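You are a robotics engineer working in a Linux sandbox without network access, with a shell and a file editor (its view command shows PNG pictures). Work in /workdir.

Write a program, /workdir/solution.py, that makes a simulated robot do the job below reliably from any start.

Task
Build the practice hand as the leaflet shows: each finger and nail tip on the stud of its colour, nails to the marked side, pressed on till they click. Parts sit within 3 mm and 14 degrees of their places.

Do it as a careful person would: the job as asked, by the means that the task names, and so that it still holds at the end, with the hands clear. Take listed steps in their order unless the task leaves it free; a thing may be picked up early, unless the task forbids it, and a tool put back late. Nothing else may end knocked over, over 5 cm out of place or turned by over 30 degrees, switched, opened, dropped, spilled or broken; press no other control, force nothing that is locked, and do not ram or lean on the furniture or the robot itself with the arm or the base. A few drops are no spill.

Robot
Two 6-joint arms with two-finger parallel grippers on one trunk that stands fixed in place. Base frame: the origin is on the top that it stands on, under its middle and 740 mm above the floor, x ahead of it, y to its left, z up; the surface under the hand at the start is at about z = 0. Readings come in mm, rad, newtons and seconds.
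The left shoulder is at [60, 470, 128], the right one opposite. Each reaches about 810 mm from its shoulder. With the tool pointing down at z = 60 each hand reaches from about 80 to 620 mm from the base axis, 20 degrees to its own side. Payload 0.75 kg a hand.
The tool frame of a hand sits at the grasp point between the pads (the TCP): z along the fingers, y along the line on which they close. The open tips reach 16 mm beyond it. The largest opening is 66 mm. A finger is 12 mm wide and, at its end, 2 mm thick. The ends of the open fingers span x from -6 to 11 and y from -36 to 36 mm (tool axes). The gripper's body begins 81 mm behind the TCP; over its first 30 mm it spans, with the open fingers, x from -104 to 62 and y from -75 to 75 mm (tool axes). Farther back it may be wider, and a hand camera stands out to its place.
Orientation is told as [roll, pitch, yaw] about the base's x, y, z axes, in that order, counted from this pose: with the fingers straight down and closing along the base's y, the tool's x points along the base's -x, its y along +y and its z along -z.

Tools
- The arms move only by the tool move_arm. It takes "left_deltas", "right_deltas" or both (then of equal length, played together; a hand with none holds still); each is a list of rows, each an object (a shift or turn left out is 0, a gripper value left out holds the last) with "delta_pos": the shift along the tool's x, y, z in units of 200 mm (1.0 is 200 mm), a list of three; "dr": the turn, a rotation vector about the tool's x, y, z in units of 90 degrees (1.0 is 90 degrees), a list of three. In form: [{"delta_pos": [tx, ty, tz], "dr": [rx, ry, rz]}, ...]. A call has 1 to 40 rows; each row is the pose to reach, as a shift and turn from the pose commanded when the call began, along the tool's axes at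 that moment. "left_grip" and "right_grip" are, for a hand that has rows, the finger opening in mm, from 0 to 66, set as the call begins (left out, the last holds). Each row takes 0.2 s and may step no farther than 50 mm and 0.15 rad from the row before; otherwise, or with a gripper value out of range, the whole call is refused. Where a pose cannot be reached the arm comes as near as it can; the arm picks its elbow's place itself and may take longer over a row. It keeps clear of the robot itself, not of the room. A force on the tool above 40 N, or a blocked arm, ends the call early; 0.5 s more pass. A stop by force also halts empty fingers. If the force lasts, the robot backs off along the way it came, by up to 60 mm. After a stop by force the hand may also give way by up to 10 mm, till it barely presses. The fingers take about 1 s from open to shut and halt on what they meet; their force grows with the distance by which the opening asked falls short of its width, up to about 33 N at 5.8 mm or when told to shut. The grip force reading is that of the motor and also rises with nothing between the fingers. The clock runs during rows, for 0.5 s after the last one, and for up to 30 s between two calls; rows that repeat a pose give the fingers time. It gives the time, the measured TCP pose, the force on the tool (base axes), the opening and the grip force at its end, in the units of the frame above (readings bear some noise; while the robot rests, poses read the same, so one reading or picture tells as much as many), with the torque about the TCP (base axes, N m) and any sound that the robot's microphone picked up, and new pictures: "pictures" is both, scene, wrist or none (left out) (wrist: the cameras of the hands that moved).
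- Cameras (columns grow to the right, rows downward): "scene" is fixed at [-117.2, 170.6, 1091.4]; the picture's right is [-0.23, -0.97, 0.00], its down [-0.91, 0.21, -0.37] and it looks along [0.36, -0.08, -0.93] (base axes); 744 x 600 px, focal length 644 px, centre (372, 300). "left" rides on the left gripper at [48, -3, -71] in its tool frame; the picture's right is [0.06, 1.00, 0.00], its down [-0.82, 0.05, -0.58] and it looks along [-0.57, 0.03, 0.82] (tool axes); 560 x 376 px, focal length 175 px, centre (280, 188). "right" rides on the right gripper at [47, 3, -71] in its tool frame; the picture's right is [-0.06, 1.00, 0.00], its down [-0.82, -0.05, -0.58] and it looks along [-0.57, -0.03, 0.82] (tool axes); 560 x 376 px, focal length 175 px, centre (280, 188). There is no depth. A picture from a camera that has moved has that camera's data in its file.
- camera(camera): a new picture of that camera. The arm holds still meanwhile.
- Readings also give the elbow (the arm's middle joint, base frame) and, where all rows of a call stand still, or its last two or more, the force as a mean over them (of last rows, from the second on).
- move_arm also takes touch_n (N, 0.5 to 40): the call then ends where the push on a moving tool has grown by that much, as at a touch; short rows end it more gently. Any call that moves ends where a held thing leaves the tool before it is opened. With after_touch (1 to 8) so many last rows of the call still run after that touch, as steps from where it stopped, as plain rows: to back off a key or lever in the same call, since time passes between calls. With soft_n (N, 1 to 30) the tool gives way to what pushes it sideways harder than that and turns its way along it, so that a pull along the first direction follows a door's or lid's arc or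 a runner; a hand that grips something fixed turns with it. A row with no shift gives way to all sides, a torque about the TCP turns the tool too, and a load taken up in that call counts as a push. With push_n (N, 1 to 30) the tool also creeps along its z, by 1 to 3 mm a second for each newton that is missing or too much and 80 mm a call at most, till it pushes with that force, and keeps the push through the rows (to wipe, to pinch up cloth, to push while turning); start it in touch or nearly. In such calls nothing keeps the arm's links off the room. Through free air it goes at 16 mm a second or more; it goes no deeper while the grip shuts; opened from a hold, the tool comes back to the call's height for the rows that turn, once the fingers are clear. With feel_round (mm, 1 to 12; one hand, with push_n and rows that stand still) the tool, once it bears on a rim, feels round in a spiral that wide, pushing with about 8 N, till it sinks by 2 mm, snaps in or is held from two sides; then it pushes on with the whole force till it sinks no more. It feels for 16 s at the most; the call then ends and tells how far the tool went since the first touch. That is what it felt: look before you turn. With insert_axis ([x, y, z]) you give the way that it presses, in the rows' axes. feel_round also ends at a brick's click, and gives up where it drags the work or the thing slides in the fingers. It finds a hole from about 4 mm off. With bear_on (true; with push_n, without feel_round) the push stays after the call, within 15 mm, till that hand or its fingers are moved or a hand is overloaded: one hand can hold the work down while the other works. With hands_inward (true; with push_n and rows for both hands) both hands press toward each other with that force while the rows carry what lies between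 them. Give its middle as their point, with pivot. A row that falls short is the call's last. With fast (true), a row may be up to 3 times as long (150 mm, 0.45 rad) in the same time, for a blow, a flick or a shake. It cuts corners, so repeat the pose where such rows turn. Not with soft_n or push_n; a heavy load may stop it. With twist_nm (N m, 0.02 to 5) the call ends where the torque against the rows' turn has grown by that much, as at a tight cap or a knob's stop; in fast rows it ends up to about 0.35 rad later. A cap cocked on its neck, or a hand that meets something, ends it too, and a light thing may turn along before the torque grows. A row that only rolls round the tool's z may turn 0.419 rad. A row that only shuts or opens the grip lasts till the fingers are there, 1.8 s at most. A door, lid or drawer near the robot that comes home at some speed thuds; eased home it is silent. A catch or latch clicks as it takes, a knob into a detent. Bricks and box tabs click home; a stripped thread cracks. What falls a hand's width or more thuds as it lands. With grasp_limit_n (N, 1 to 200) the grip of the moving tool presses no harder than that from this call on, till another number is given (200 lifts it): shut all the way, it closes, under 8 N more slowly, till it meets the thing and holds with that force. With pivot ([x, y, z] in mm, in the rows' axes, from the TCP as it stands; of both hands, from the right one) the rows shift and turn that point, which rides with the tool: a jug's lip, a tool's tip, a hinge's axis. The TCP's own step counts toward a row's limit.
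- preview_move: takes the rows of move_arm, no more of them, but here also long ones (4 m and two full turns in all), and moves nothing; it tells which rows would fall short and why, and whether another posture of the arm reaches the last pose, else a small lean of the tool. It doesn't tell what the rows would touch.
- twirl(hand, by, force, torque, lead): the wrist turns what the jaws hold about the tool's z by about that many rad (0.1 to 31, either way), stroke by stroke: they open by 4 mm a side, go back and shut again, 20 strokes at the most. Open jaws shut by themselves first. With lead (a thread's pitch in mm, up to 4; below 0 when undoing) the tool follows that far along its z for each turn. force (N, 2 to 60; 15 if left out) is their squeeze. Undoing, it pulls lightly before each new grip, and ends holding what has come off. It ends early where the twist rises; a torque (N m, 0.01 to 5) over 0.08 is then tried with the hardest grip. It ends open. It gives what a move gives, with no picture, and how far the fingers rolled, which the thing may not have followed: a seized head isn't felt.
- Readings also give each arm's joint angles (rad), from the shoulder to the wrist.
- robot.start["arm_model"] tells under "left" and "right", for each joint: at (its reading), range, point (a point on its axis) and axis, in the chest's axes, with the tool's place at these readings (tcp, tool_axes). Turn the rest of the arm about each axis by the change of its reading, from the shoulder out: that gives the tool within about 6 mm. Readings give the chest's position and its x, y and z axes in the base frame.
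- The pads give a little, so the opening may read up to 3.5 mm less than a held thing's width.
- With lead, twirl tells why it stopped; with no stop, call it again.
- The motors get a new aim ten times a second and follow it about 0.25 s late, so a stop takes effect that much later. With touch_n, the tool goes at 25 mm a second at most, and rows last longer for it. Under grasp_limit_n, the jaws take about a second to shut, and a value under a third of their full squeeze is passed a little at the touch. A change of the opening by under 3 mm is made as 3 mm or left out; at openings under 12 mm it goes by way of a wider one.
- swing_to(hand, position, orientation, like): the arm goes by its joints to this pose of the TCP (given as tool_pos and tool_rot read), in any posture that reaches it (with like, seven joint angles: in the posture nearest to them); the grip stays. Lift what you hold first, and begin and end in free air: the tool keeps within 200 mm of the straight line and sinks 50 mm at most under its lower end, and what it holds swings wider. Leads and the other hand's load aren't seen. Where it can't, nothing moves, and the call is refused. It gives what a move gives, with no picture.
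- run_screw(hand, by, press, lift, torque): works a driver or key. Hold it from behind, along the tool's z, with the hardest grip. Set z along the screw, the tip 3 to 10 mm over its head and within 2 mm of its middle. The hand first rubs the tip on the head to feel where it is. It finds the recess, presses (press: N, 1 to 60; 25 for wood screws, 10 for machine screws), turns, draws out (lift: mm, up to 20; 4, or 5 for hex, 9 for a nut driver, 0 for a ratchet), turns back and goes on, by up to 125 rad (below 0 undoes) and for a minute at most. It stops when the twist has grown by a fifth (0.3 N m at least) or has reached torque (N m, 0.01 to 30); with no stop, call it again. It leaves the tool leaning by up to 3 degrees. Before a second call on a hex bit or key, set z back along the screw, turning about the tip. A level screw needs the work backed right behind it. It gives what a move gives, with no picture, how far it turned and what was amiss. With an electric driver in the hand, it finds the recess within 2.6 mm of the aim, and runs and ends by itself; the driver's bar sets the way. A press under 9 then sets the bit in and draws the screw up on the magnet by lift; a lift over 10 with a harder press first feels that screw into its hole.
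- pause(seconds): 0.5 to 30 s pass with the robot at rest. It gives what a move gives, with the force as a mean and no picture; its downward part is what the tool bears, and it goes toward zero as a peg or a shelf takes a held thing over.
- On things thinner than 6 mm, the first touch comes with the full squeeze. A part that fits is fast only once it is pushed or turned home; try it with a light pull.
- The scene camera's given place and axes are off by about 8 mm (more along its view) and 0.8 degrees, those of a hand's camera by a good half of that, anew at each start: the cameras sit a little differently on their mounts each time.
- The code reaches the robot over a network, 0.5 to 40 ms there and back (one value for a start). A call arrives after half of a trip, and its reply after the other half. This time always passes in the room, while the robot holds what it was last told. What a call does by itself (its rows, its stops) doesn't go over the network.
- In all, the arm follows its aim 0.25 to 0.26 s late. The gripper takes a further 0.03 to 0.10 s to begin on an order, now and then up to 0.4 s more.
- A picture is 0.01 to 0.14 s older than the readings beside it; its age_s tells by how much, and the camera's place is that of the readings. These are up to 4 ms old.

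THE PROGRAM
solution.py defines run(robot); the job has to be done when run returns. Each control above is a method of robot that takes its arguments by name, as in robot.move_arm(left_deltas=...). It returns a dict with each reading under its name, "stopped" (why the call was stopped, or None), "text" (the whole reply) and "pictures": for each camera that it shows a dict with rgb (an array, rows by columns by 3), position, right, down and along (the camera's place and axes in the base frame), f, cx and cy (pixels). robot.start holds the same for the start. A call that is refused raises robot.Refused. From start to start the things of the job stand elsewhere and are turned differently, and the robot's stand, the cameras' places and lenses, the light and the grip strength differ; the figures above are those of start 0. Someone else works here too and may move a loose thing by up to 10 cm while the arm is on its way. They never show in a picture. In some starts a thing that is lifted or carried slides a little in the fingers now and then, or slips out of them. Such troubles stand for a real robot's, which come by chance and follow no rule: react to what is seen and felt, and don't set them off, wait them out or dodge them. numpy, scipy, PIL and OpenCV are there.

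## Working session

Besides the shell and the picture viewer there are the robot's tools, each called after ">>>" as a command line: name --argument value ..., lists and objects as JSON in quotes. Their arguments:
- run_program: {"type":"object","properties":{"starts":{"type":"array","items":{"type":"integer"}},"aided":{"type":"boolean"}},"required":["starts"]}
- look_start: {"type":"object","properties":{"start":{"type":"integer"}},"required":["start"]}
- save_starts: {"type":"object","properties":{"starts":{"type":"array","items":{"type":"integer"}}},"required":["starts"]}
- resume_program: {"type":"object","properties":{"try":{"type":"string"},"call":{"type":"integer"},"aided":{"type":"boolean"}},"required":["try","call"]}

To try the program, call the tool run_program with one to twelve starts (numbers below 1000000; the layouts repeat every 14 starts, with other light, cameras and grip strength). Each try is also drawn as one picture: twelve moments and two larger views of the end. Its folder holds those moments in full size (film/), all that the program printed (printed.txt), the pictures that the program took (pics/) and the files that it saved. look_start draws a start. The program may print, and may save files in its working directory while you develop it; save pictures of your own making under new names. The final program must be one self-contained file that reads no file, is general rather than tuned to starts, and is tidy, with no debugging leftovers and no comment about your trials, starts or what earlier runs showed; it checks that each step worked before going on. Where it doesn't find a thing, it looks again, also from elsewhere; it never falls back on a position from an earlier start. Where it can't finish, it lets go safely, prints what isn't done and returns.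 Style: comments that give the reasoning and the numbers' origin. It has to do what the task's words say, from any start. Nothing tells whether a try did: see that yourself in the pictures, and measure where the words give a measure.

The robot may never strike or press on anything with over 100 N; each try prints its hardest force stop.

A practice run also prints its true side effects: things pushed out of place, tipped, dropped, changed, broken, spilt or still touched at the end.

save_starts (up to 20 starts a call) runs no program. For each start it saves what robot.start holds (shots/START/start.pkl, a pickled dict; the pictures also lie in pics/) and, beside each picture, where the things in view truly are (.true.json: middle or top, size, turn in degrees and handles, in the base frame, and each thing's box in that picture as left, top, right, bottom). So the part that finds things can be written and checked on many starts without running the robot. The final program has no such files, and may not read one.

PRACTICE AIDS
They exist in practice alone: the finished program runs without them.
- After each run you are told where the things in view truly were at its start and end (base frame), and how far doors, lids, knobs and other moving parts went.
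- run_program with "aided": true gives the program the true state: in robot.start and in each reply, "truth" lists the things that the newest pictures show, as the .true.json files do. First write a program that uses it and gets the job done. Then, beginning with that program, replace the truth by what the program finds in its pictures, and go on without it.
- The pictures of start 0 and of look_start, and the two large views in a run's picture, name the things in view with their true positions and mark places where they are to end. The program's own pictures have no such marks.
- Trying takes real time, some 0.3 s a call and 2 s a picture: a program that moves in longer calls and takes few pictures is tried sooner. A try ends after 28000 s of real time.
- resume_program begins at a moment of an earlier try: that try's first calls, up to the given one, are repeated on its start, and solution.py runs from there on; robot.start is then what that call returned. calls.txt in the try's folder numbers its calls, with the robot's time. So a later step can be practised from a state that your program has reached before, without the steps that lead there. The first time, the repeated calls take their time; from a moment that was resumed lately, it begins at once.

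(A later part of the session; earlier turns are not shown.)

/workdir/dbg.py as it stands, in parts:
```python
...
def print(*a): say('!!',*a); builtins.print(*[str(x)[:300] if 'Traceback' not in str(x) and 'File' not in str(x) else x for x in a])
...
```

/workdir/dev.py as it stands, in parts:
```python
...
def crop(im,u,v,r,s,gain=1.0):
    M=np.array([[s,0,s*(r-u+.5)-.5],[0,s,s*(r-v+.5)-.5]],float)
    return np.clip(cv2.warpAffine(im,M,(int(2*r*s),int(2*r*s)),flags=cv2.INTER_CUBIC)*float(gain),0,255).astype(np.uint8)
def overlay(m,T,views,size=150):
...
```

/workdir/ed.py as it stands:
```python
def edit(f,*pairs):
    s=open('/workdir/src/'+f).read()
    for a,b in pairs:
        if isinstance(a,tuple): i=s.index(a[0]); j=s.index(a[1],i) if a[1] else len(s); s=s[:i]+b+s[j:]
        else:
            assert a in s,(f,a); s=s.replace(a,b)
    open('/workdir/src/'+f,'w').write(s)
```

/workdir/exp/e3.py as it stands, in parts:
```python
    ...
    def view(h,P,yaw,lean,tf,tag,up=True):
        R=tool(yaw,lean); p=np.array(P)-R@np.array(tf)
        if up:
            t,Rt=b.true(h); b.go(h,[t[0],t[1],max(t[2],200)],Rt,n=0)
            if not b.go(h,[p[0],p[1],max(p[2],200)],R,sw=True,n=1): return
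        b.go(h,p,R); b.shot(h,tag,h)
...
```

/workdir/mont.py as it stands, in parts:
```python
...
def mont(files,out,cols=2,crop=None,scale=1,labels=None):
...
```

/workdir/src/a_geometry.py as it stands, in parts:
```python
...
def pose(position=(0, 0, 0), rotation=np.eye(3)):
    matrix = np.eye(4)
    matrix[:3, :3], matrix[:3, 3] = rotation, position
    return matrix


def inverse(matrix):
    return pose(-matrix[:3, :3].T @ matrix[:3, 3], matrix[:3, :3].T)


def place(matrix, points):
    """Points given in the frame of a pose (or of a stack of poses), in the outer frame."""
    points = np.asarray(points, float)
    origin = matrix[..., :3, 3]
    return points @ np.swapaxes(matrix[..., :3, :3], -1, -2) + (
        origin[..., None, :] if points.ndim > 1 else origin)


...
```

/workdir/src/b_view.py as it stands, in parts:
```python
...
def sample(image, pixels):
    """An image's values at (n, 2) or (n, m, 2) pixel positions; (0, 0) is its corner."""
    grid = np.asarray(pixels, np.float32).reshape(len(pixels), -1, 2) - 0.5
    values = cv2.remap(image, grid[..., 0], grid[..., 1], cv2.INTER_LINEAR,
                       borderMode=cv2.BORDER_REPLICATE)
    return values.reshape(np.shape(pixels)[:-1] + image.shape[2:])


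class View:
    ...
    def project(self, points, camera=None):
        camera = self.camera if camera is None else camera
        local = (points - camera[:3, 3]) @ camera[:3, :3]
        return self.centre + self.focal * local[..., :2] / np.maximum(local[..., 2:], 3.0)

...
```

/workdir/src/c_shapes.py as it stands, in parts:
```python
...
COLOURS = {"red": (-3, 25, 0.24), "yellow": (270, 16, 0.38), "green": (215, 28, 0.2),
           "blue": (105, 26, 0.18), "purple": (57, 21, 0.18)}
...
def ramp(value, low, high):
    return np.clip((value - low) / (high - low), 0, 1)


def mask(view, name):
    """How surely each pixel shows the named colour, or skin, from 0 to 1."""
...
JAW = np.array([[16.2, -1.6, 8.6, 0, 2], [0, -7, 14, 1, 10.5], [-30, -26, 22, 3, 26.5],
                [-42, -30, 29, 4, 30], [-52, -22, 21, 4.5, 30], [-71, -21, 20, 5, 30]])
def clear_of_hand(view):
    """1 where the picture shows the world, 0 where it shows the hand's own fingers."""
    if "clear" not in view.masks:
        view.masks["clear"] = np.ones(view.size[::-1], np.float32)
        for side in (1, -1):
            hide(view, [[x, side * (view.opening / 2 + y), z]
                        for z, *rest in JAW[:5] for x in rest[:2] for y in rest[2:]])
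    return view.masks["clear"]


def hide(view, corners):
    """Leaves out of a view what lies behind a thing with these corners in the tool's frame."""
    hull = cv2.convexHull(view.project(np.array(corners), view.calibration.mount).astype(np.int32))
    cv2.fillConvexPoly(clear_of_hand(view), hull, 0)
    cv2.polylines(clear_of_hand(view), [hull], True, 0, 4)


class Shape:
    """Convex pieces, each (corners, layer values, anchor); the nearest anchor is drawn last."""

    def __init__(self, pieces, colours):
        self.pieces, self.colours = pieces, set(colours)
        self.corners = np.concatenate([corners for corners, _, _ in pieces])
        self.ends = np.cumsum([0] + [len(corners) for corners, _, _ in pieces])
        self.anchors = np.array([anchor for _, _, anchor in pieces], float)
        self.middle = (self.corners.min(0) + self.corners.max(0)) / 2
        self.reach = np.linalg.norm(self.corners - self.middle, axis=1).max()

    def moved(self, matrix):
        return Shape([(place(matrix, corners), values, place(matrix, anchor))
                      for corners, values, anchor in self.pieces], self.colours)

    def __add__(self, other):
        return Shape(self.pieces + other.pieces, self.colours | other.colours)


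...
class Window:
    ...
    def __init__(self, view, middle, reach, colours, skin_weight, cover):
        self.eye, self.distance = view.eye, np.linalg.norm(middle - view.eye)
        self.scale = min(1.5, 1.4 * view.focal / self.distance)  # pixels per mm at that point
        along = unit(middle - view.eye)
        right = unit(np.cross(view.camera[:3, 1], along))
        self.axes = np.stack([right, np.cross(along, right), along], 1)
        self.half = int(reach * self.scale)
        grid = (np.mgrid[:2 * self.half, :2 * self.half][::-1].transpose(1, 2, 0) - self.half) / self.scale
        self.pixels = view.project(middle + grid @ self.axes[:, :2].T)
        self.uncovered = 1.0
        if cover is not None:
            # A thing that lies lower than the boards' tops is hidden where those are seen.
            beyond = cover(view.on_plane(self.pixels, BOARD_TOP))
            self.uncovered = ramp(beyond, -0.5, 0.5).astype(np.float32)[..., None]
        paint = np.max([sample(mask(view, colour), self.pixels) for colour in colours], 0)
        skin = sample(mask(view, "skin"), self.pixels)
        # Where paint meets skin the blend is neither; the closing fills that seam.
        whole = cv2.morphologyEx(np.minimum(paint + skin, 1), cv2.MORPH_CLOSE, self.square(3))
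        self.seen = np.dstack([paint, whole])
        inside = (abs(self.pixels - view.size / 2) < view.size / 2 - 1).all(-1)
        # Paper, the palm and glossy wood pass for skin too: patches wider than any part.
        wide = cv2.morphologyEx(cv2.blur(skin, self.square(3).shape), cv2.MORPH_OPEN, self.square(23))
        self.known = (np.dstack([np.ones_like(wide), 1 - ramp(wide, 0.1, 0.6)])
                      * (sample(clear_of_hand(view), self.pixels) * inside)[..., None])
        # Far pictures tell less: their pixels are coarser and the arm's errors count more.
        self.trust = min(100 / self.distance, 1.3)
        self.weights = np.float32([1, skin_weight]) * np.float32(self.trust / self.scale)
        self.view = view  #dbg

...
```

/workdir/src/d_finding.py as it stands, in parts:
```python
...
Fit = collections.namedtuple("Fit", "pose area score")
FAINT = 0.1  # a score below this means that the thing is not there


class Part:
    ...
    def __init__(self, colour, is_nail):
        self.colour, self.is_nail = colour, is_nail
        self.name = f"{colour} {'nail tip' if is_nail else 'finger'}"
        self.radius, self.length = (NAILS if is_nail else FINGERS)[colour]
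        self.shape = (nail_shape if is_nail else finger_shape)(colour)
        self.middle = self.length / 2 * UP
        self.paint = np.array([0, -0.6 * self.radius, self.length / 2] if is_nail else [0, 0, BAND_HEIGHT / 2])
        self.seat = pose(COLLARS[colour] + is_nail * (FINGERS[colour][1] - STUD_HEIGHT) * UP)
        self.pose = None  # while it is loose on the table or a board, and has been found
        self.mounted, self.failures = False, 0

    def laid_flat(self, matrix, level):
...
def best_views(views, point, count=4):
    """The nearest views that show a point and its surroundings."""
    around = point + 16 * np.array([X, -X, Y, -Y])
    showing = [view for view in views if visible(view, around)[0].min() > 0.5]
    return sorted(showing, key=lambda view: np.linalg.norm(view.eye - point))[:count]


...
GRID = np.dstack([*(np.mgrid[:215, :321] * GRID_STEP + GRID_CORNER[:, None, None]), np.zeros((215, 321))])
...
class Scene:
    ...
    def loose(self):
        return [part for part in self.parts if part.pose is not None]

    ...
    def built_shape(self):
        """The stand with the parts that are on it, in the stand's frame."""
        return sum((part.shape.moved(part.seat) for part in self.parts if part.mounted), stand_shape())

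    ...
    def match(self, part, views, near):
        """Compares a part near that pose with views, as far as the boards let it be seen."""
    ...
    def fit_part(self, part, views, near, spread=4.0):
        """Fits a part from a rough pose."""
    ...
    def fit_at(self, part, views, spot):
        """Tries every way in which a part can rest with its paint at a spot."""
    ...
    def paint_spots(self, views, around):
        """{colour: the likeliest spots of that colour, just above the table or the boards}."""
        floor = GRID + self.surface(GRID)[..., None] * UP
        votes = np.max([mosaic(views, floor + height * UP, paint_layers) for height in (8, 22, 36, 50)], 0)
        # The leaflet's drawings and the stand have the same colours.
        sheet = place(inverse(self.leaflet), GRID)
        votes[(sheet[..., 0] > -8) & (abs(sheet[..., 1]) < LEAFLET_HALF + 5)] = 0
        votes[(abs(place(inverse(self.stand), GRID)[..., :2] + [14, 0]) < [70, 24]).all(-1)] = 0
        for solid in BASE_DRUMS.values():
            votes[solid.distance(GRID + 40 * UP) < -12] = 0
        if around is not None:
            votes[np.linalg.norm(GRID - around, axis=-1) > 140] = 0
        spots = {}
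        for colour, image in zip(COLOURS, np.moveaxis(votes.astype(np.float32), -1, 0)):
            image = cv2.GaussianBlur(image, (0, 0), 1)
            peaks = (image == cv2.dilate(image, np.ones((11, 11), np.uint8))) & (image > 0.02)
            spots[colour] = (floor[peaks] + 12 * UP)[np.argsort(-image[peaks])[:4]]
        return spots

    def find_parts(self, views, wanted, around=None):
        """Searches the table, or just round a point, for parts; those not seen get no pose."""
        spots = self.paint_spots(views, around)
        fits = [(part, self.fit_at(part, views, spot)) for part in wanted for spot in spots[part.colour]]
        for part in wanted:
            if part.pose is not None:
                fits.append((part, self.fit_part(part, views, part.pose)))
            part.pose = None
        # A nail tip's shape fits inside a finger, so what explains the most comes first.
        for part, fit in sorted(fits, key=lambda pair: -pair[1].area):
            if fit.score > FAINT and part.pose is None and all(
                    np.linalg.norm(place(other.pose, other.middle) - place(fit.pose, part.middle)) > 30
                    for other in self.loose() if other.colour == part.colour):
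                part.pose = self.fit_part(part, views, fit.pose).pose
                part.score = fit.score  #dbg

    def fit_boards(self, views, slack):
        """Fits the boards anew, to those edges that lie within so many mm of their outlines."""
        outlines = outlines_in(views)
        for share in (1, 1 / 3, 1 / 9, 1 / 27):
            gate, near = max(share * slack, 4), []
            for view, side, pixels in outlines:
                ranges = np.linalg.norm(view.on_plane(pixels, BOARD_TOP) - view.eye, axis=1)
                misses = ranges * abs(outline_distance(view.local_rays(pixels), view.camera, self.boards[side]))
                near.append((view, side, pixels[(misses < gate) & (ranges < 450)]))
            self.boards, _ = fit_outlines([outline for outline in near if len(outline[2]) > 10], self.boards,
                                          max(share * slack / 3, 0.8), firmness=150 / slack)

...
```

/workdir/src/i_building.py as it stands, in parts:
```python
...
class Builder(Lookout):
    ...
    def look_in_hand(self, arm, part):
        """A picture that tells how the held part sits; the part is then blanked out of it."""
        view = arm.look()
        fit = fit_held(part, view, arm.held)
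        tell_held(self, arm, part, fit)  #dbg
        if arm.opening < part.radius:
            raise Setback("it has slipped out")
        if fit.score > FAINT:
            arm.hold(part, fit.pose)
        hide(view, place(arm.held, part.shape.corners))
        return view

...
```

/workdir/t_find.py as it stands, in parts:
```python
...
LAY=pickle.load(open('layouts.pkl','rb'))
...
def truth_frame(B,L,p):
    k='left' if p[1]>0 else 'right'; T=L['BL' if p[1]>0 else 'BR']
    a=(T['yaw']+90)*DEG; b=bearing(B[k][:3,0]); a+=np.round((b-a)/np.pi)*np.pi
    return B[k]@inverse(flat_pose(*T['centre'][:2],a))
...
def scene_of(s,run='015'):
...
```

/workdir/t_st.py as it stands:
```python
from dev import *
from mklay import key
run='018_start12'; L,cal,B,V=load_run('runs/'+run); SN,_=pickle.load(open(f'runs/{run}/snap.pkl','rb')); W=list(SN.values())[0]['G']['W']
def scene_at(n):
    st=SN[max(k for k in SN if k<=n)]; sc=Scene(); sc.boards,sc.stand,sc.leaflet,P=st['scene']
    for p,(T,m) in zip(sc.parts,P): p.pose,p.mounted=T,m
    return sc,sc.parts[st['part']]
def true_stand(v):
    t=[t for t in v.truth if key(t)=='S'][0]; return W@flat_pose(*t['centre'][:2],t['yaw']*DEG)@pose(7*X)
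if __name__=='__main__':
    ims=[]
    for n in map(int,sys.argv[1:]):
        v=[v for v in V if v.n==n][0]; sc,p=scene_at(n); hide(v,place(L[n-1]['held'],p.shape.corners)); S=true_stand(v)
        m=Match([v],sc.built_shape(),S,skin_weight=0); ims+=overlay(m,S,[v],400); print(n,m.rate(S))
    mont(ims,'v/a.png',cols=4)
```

```bash
cd /workdir; cat /tmp/f1.txt; for s in 6 10; do tail -n 4 runs/015_start$s/printed.txt; done; cat t_map.py; python3 - <<'E'
import pickle
L=pickle.load(open('layouts.pkl','rb'))
for s,k in ((0,'Ng'),(1,'Nb'),(2,'Ng'),(2,'Fy'),(2,'Ny'),(11,'Ng'),(4,'Fb'),(11,'Fp')): print(s,k,L[s][k])
E
```

```text
0 19 25   Fr 0.69; Fy 0.29; Fg 0.39; Fb 0.58; Fp 0.62; Nr 0.82; Ny 0.70; Ng 0.16 !! e[113. 227. -14.] tilt 99/0 yaw 69; Nb 0.53; Np 0.40 !! e[-1.  2.  1.] tilt 90/99 yaw 0
1 24 29   Fr 0.74; Fy 0.61; Fg 0.74; Fb 0.58; Fp 0.82; Nr 0.85 !! e[-2.  2. -1.] tilt 93/90 yaw 0; Ny 0.17 !! e[ 0. -6. -1.] tilt 89/86 yaw 0; Ng 0.80; Nb 0.73; Np 0.74
2 23 20   Fr 0.60; Fy MISSING; Fg 0.59; Fb 0.60; Fp 0.39; Nr 0.69; Ny 0.49 !! e[  3. 334. -25.] tilt 86/0 yaw -173; Ng MISSING; Nb 0.48 !! e[ 1. -2.  1.] tilt 90/99 yaw 0; Np 0.38 !! e[2. 0. 1.] tilt 90/99 yaw 0
3 18 20   Fr 0.73 !! e[-4.  1. -0.] tilt 90/89 yaw 0; Fy 0.23; Fg 0.30; Fb 0.76; Fp 0.78; Nr 0.53; Ny 0.50 !! e[ 1. -3.  1.] tilt 90/99 yaw 0; Ng 0.61; Nb 0.41; Np 0.74
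5 24 26   Fr 0.51; Fy 0.57; Fg 0.69; Fb 0.58; Fp 0.60; Nr 0.71; Ny 0.58; Ng 0.62; Nb 0.76; Np 0.61 !! e[-2. -1.  1.] tilt 91/99 yaw 0
    ~~~~~~~~~~^^^^^^^^^^^^^^^^^^^^^^^^^^^^^^
  File "solution.py", line 1175, in travel
    raise Setback(f"the {self.hand} arm finds no clear way")
<run_path>.Setback: the right arm finds no clear way
    ~~~~~~~~~~^^^^^^^^^^^^^^^^^^^^^^^^^^^^^^
  File "solution.py", line 1175, in travel
    raise Setback(f"the {self.hand} arm finds no clear way")
<run_path>.Setback: the right arm finds no clear way
from t_find import *
ims=[]
for s in map(int,sys.argv[1:]):
    sc,cal,V=scene_of(s); S=0.9
    im=np.full((int(520*S),int(1100*S),3),255,np.uint8); px=lambda p: tuple(np.int32([(550-p[1])*S,(420-p[0])*S]))
    poly=lambda P,c,f=False: (cv2.fillConvexPoly(im,cv2.convexHull(np.array([px(p) for p in P])),c) if f else cv2.polylines(im,[np.array([px(p) for p in P])],True,c,1))
    for b in sc.boards.values(): poly(place(b,[[120,85,0],[-120,85,0],[-120,-85,0],[120,-85,0]]),(230,200,150),True)
    for c,r in (((0,0),48),((60,470),108),((60,-470),108),((60,470),60),((60,-470),60),(sc.stand[:2,3],62)): cv2.circle(im,px(c),int(r*S),(0,0,0),1)
    poly(place(sc.leaflet,[[0,210,0],[0,-210,0]]),(0,0,0))
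    for p,T in zip(sc.parts,pickle.load(open(f'cache_parts{s}.pkl','rb'))):
        if T is None: continue
        col=dict(red=(255,0,0),yellow=(200,180,0),green=(0,150,0),blue=(0,0,255),purple=(150,0,200))[p.colour]
        for c,vals,_ in p.shape.pieces: poly(place(T,c),col if vals[0] else (120,120,120),True)
        cv2.putText(im,('N' if p.is_nail else 'F')+p.colour[0],px(place(T,p.middle)+[12,-12,0]),0,.4,(0,0,0),1)
    ims.append(im[:,40:-40])
mont(ims,'v/a.png',cols=2,labels=sys.argv[1:])
0 Ng {'name': 'nail tip', 'centre': [169.0, -174.0, 35.0], 'size': [17.0, 18.0, 40.0], 'yaw': -32.0, 'tilt': 0, 'foot_top_z': [15.0, 55.0], 'box': [513, 317, 528, 330]}
1 Nb {'name': 'nail tip', 'centre': [187.0, -218.0, 34.0], 'size': [16.0, 16.0, 37.0], 'yaw': 52.0, 'tilt': 0, 'foot_top_z': [15.0, 52.0], 'box': [501, 422, 519, 457]}
2 Ng {'name': 'nail tip', 'centre': [119.0, -170.0, 8.0], 'size': [17.0, 18.0, 40.0], 'yaw': 101.0, 'tilt': 99, 'foot_top_z': [-7.0, 23.0], 'box': [455, 414, 475, 429]}
2 Fy {'name': 'yellow banded finger', 'centre': [51.0, 112.0, 8.0], 'size': [17.0, 17.0, 54.0], 'yaw': -87.0, 'tilt': 90, 'foot_top_z': [-4.0, 21.0], 'box': [213, 385, 225, 401]}
2 Ny {'name': 'nail tip', 'centre': [54.0, -220.0, 34.0], 'size': [16.0, 17.0, 38.0], 'yaw': -93.0, 'tilt': 0, 'foot_top_z': [15.0, 53.0], 'box': [466, 423, 483, 457]}
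11 Ng {'name': 'nail tip', 'centre': [165.0, -177.0, 35.0], 'size': [17.0, 18.0, 40.0], 'yaw': -30.0, 'tilt': 0, 'foot_top_z': [15.0, 55.0], 'box': [489, 338, 502, 350]}
4 Fb {'name': 'blue banded finger', 'centre': [25.0, 288.0, 16.0], 'size': [17.0, 17.0, 58.0], 'yaw': 99.0, 'tilt': 72, 'foot_top_z': [-1.0, 33.0], 'box': [73, 348, 108, 383]}
11 Fp {'name': 'purple banded finger', 'centre': [125.0, 354.0, 16.0], 'size': [15.0, 15.0, 44.0], 'yaw': -161.0, 'tilt': 64, 'foot_top_z': [-3.0, 36.0], 'box': [180, 364, 204, 375]}
```

```bash
cd /workdir; cat > t_miss.py <<'E'
from t_find import *
ims=[]
for a in sys.argv[1:]:
    s,k=a.split(':'); s=int(s); sc,cal,V=scene_of(s); t=LAY[s%14][k]; c=place(truth_frame(sc.boards,LAY[s%14],t['centre']),t['centre'])
    vs=best_views(V,c,8); row=[]
    for v in vs: row.append(crop(v.rgb,*v.project(c),35,3,1.2))
    row+=[np.zeros((210,210,3),np.uint8)]*(8-len(row)); ims+=row
    print(a,[int(np.linalg.norm(v.eye-c)) for v in vs])
mont(ims,'v/a.png',cols=8)
E
python3 t_miss.py 2:Fy 2:Ny 2:Ng 0:Ng 11:Ng 1:Ny
```

```text
2:Fy [242, 305, 331, 336, 360, 379, 396, 412]
2:Ny [171, 196, 287, 290, 296, 318, 344, 368]
2:Ng [186, 272, 311, 328, 329, 337, 339, 343]
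0:Ng [227, 293, 301, 309, 312, 316, 322, 341]
11:Ng [226, 288, 290, 304, 307, 315, 318, 337]
1:Ny [186, 311, 317, 330, 334, 337, 346, 351]
```

View /workdir/v/a.png

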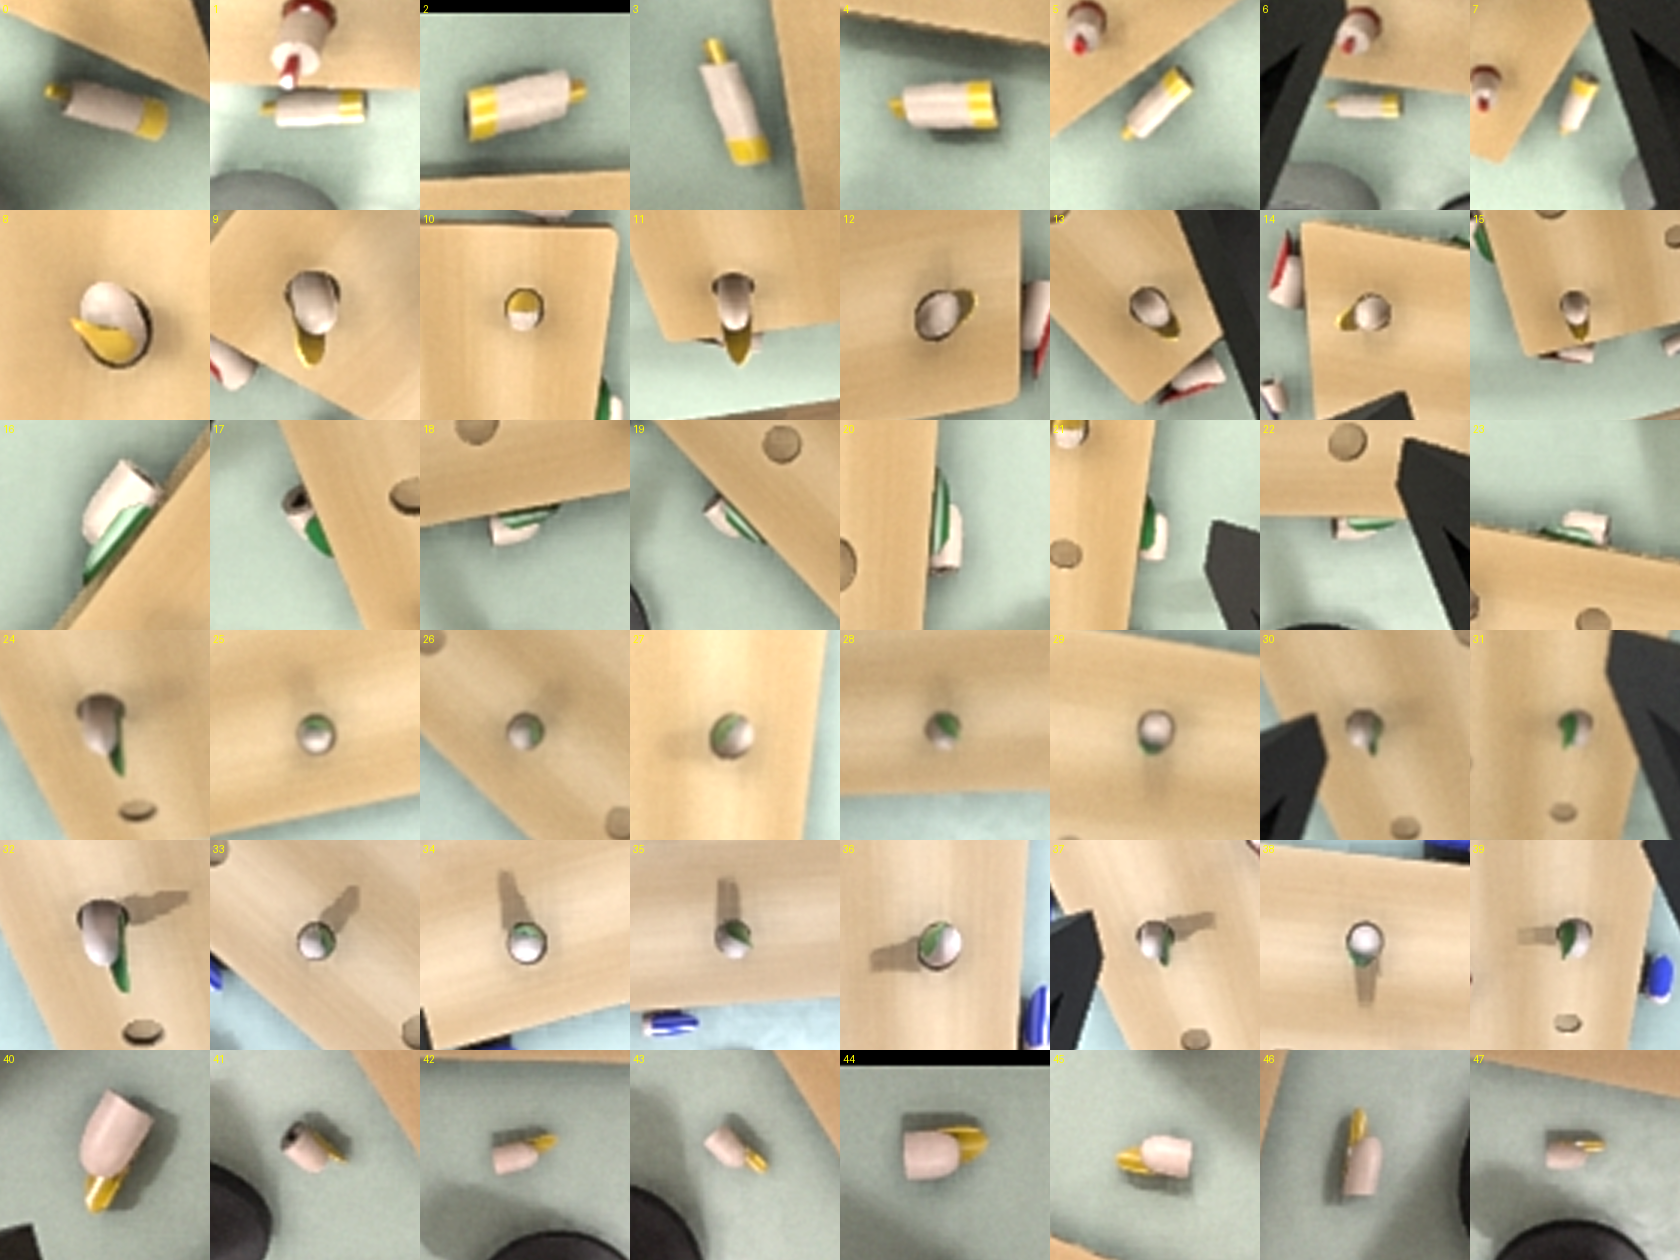

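```bash
cd /workdir; cat > t_miss2.py <<'E'
from t_find import *
ims=[]
for a in sys.argv[1:]:
    s,k=a.split(':'); s=int(s); sc,cal,V=scene_of(s); t=LAY[s%14][k]; c=place(truth_frame(sc.boards,LAY[s%14],t['centre']),t['centre'])
    p=[p for p in sc.parts if ('N' if p.is_nail else 'F')+p.colour[0]==k][0]
    print(a,c)
    for sp in sc.paint_spots(V,None)[p.colour]:
        for q in sc.parts:
            if q.colour==p.colour:
                f=sc.fit_at(q,V,sp); print('   ',sp,q.name,None if f.pose is None else place(f.pose,q.middle),round(f.area),round(f.score,2))
                if q is p and f.pose is not None and np.linalg.norm(sp-c)<40:
                    vs=best_views(V,c); ims+=overlay(sc.match(q,vs,f.pose),f.pose,vs,200)
if ims: mont(ims,'v/a.png',cols=8)
E
python3 t_miss2.py 2:Fy 2:Ng 0:Ng 11:Ng 1:Ny
```

```text
2:Fy [ 54.33 112.04   8.  ]
    [ 75. 114.  12.] yellow finger [ 51.61 110.81   8.2 ] 126 0.25
    [ 75. 114.  12.] yellow nail tip [ 62.46 110.09   8.86] 137 0.49
    [  51. -222.   32.] yellow finger None 0 -1.0
    [  51. -222.   32.] yellow nail tip [  59.49 -222.79   34.  ] 129 0.64
    [ 45. 144.  32.] yellow finger None 0 -1.0
    [ 45. 144.  32.] yellow nail tip None 0 -1.0
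    [ 30. 111.  12.] yellow finger None 0 -1.0
    [ 30. 111.  12.] yellow nail tip None 0 -1.0
2:Ng [ 123.8 -171.3    8. ]
    [198. 252.  32.] green finger [197.04 252.67  46.56] 151 0.59
    [198. 252.  32.] green nail tip [193.91 250.07  35.03] 10 0.05
    [ 126. -177.   12.] green finger None 0 -1.0
    [ 126. -177.   12.] green nail tip [ 123.29 -171.65    8.19] 11 0.05
    [ 162. -195.   32.] green finger None 0 -1.0
    [ 162. -195.   32.] green nail tip None 0 -1.0
    [135.  54.  12.] green finger None 0 -1.0
    [135.  54.  12.] green nail tip None 0 -1.0
0:Ng [ 165.22 -172.85   35.  ]
    [153. 300.  32.] green finger [152.75 298.41  46.5 ] 84 0.39
    [153. 300.  32.] green nail tip [148.94 296.45  35.02] 30 0.17
    [ 162. -177.   32.] green finger None 0 -1.0
    [ 162. -177.   32.] green nail tip None 0 -1.0
    [270.  54.  24.] green finger None 0 -1.0
    [270.  54.  24.] green nail tip [275.36  54.29  21.37] 32 0.16
    [276.  36.  24.] green finger None 0 -1.0
    [276.  36.  24.] green nail tip [280.97  43.29  32.01] 26 0.12
11:Ng [ 170.7 -177.1   35. ]
    [309. 246.  12.] green finger [321.83 224.36   8.7 ] 383 0.59
    [309. 246.  12.] green nail tip [312.81 242.49  19.99] 169 0.74
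    [330. 198.  12.] green finger [319.87 225.25   8.7 ] 194 0.32
    [330. 198.  12.] green nail tip [324.34 209.06   8.63] 108 0.34
    [ 165. -183.   32.] green finger None 0 -1.0
    [ 165. -183.   32.] green nail tip [ 172.47 -175.84   35.02] 12 0.06
    [162. -57.  12.] green finger None 0 -1.0
    [162. -57.  12.] green nail tip None 0 -1.0
1:Ny [ 171.59 -112.15    9.  ]
    [198. 156.  12.] yellow finger [218.21 154.65   8.2 ] 261 0.61
    [198. 156.  12.] yellow nail tip [207.9  151.73   8.73] 167 0.72
    [ 159. -117.   12.] yellow finger None 0 -1.0
    [ 159. -117.   12.] yellow nail tip [ 171.72 -118.29    8.09] 44 0.17
    [240. 153.  12.] yellow finger [215.69 153.45   8.2 ] 96 0.22
    [240. 153.  12.] yellow nail tip [228.02 156.     8.35] 93 0.42
    [207.  39.  24.] yellow finger None 0 -1.0
    [207.  39.  24.] yellow nail tip None 0 -1.0
```

View /workdir/v/a.png

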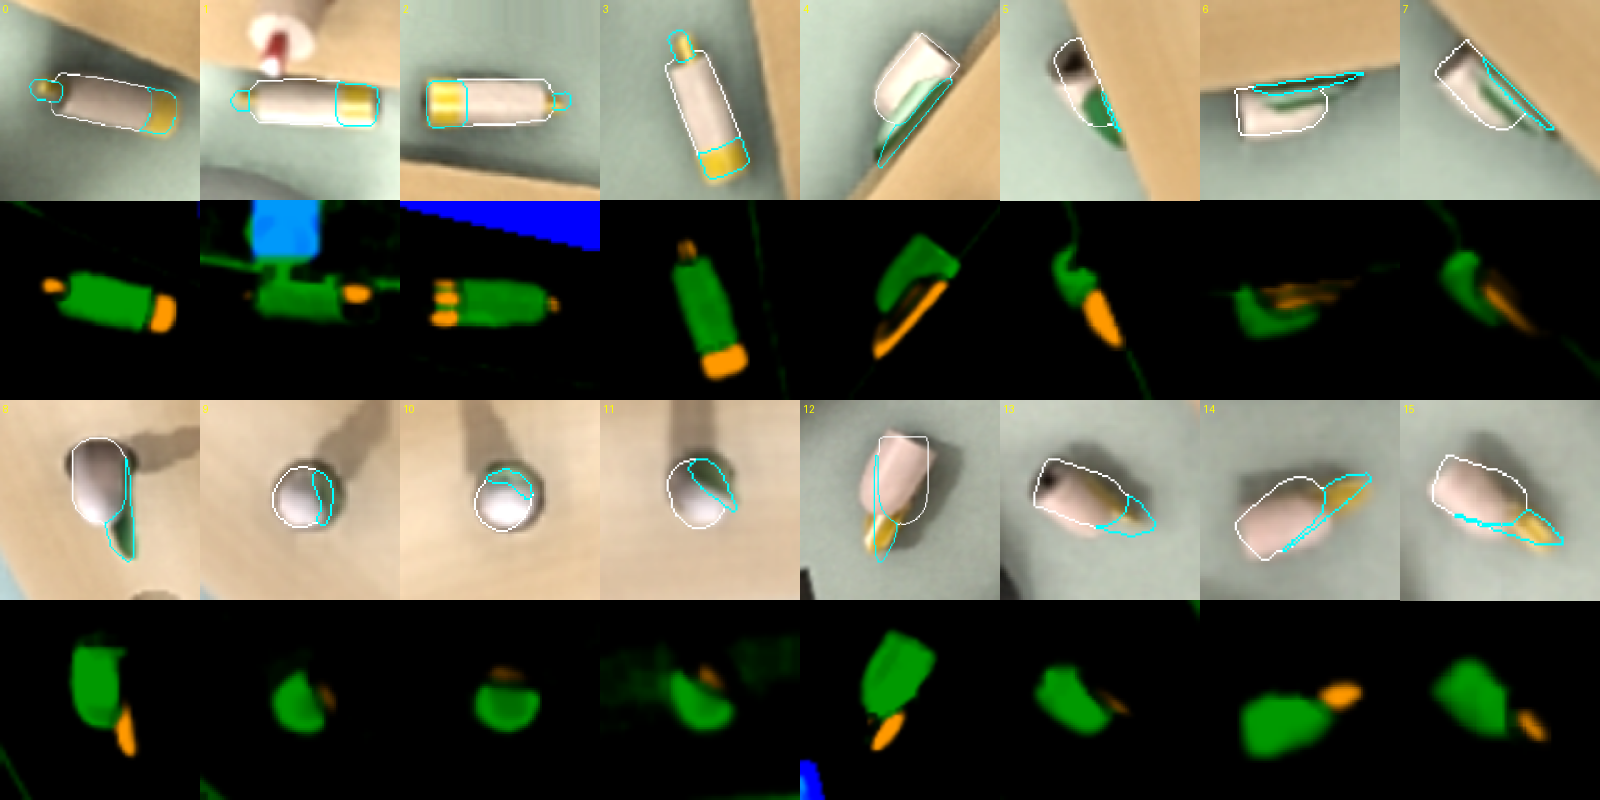

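```bash
cd /workdir; python3 - <<'E'
from ed import edit
edit('c_shapes.py',("""        paint = np.max([sample(mask(view, colour), self.pixels) for colour in colours], 0)
        skin = sample(mask(view, "skin"), self.pixels)
""","""        paint = np.max([sample(mask(view, colour), self.pixels) for colour in colours], 0)
        skin = sample(mask(view, "skin"), self.pixels)
        # From afar, a small thing's colours are paled by those round it.
        paling = np.float32(ramp(self.distance, 120, 300))
        paint, skin = np.minimum(paint * (1 + 2 * paling), 1), np.minimum(skin * (1 + 0.5 * paling), 1)
"""))
edit('d_finding.py',(("    def find_parts(","    def fit_boards"),'''    def find_parts(self, views, wanted, around=None):
        """Searches the table, or just round a point, for parts; those not seen get no pose."""
        spots, fits = self.paint_spots(views, around), {}
        for part in wanted:
            found = [self.fit_at(part, views, spot) for spot in spots[part.colour]]
            found += [] if part.pose is None else [self.fit_part(part, views, part.pose)]
            part.pose = None
            fits[part] = [fit for fit in found if fit.score > FAINT and not self.taken(part, fit.pose)]
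        # A nail tip's shape fits inside a finger, so the two of a colour are chosen together.
        for colour in COLOURS:
            pair = [part for part in wanted if part.colour == colour]
            choices = [[(part, fit) for part, fit in zip(pair, choice) if fit]
                       for choice in itertools.product(*(fits[part] + [None] for part in pair))]
            choices = [choice for choice in choices if len(choice) < 2 or np.linalg.norm(
                np.subtract(*(place(fit.pose, part.middle) for part, fit in choice))) > TWINS_APART]
            for part, fit in max(choices, key=lambda choice: sum(fit.area for _, fit in choice)):
                part.pose = self.fit_part(part, views, fit.pose).pose
                part.score = fit.score  #dbg

    def taken(self, part, matrix):
        """Whether a part cannot be at that pose, since another is there or a close look ruled it out."""
        others = [(place(other.pose, other.middle), TWINS_APART if other.colour == part.colour else 10)
                  for other in self.loose()] + [(point, 20) for point in part.ruled_out]
        return any(np.linalg.norm(place(matrix, part.middle) - point) < gap for point, gap in others)

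'''),
("FAINT = 0.1  # a score below this means that the thing is not there\n","FAINT = 0.1  # a score below this means that the thing is not there\nTWINS_APART = 28.0  # two fits of one colour that are nearer than this are of the same thing\n"),
("        self.mounted, self.failures = False, 0\n","        self.mounted, self.failures, self.ruled_out = False, 0, []\n"))
E
export OMP_NUM_THREADS=1 OPENBLAS_NUM_THREADS=1; (python3 t_find.py 0 1 2 3 5 > /tmp/f1.txt 2>&1 &) ; python3 t_find.py 8 9 11 12 13 > /tmp/f2.txt 2>&1; sleep 12; cat /tmp/f1.txt /tmp/f2.txt
```

```text
0 19 27   Fr 0.85; Fy 0.64; Fg 0.69; Fb 0.84; Fp 0.85; Nr 0.96; Ny 0.91; Ng 0.49 !! e[113. 228. -14.] tilt 99/0 yaw 72; Nb 0.79; Np 0.58
1 24 29   Fr 0.90; Fy 0.77; Fg 0.93; Fb 0.78; Fp 0.96; Nr 0.98 !! e[-2.  2. -1.] tilt 94/90 yaw 0; Ny 0.52; Ng 1.01; Nb 0.88; Np 0.87
2 23 23   Fr 0.76; Fy 0.50; Fg 0.78; Fb 0.81; Fp 0.66; Nr 0.85; Ny 0.84; Ng 0.33; Nb 0.72; Np 0.54 !! e[2. 0. 1.] tilt 91/99 yaw 0
3 18 22   Fr 0.90; Fy 0.54; Fg 0.66; Fb 0.96; Fp 0.94; Nr 0.87; Ny 0.72; Ng 0.83; Nb 0.50; Np 0.88
5 24 26   Fr 0.69; Fy 0.78; Fg 0.81; Fb 0.83; Fp 0.80; Nr 0.84; Ny 0.80; Ng 0.84; Nb 0.88; Np 0.77
8 24 34   Fr 0.80; Fy 0.92; Fg 0.87; Fb 1.03; Fp 0.86; Nr 0.81; Ny 0.84; Ng 0.74; Nb 0.94; Np 0.75
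9 24 22   Fr 1.01; Fy 0.77; Fg 0.81; Fb 1.06; Fp 0.98; Nr 0.91; Ny 0.73; Ng 0.91; Nb 0.85; Np 0.78
11 19 24   Fr 0.71; Fy 0.66; Fg 0.89; Fb 0.92; Fp 0.89 !! e[-1.  0. -9.] tilt 90/64 yaw 0; Nr 0.76; Ny 0.82 !! e[-1. -1.  1.] tilt 90/99 yaw 0; Ng 0.35; Nb 1.08; Np 0.60
12 24 23   Fr 0.94; Fy 0.79; Fg 0.86; Fb 1.06; Fp 0.94; Nr 0.96; Ny 0.78; Ng 1.02; Nb 0.83; Np 0.79
13 24 21   Fr 0.46; Fy 0.89; Fg 0.57; Fb 0.97; Fp 0.84; Nr 0.83; Ny 0.89; Ng 0.94; Nb 0.50 !! e[-201. -108.  -11.] tilt 89/0 yaw -146; Np 0.78
```

```bash
cd /workdir; python3 - <<'E'
from ed import edit
edit('c_shapes.py',(("        for side in (1, -1):\n            hide(view","class Shape"),'''        for side in (1, -1):
            hide(view, place(view.tool, [[x, side * (view.opening / 2 + y), z]
                                         for z, *rest in JAW[:5] for x in rest[:2] for y in rest[2:]]))
    return view.masks["clear"]


def hide(view, corners):
    """Leaves out of a view a thing with these corners, and what lies behind it."""
    hull = cv2.convexHull(view.project(corners).astype(np.int32))
    cv2.fillConvexPoly(clear_of_hand(view), hull, 0)
    cv2.polylines(clear_of_hand(view), [hull], True, 0, 4)


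'''))
edit('i_building.py',("hide(view, place(arm.held, part.shape.corners))","hide(view, place(view.tool @ arm.held, part.shape.corners))"))
edit('d_finding.py',("""        spots, fits = self.paint_spots(views, around), {}
""","""        for view in views:  # the stand has the same colours
            hide(view, place(self.stand, self.built_shape().corners))
        spots, fits = self.paint_spots(views, around), {}
"""),("""        # The leaflet's drawings and the stand have the same colours.
""","""        # The leaflet's drawings have the same colours.
"""),("""        votes[(abs(place(inverse(self.stand), GRID)[..., :2] + [14, 0]) < [70, 24]).all(-1)] = 0
""",""))
E
sed -i 's/hide(v,place(L\[n-1\]\[.held.\],p.shape.corners))/hide(v,place(v.tool@L[n-1]["held"],p.shape.corners))/' t_st.py
python3 t_miss2.py 13:Nb 0:Ng 11:Fp;  python3 t_find.py 0
```

```text
13:Nb [ 309.04 -204.75   19.  ]
    [ 84. 288.  32.] blue finger [ 84.76 287.8   44.01] 243 0.97
    [ 84. 288.  32.] blue nail tip [ 84.57 284.94  33.69] 111 0.47
    [ 315. -207.   12.] blue finger None 0 -1.0
    [ 315. -207.   12.] blue nail tip [ 308.17 -204.63   18.53] 112 0.69
    [  99. -318.   12.] blue finger [ 122.74 -302.66    8.2 ] 22 0.07
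    [  99. -318.   12.] blue nail tip [ 107.55 -312.27    7.76] 131 0.5
    [24. 24. 12.] blue finger None 0 -1.0
    [24. 24. 12.] blue nail tip None 0 -1.0
0:Ng [ 165.22 -172.85   35.  ]
    [153. 300.  32.] green finger [152.65 298.26  46.52] 150 0.69
    [153. 300.  32.] green nail tip [151.55 295.76  35.02] 74 0.4
    [ 162. -177.   32.] green finger None 0 -1.0
    [ 162. -177.   32.] green nail tip [ 166.85 -170.59   35.02] 15 0.07
    [267. -27.  24.] green finger None 0 -1.0
    [267. -27.  24.] green nail tip [269.85 -24.31  24.69] 36 0.27
    [267.  54.  24.] green finger None 0 -1.0
    [267.  54.  24.] green nail tip [275.13  55.17  21.38] 62 0.36
11:Fp [128.1  355.89  16.  ]
    [129. 342.  12.] purple finger [126.47 357.73   7.2 ] 270 1.0
    [129. 342.  12.] purple nail tip [133.96 344.5   11.12] 139 0.73
    [126. 372.  12.] purple finger [127.   356.14   7.2 ] 294 0.89
    [126. 372.  12.] purple nail tip [127.63 366.35   7.78] 224 0.95
    [  33. -264.   12.] purple finger [  46.37 -251.71    7.2 ] 38 0.14
    [  33. -264.   12.] purple nail tip [  29.64 -261.78    6.58] 121 0.6
    [180.  39.  24.] purple finger None 0 -1.0
    [180.  39.  24.] purple nail tip None 0 -1.0
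0 19 19   Fr 0.85; Fy 0.64; Fg 0.69; Fb 0.84; Fp 0.85; Nr 0.96; Ny 0.91; Ng MISSING; Nb 0.79; Np 0.58
```

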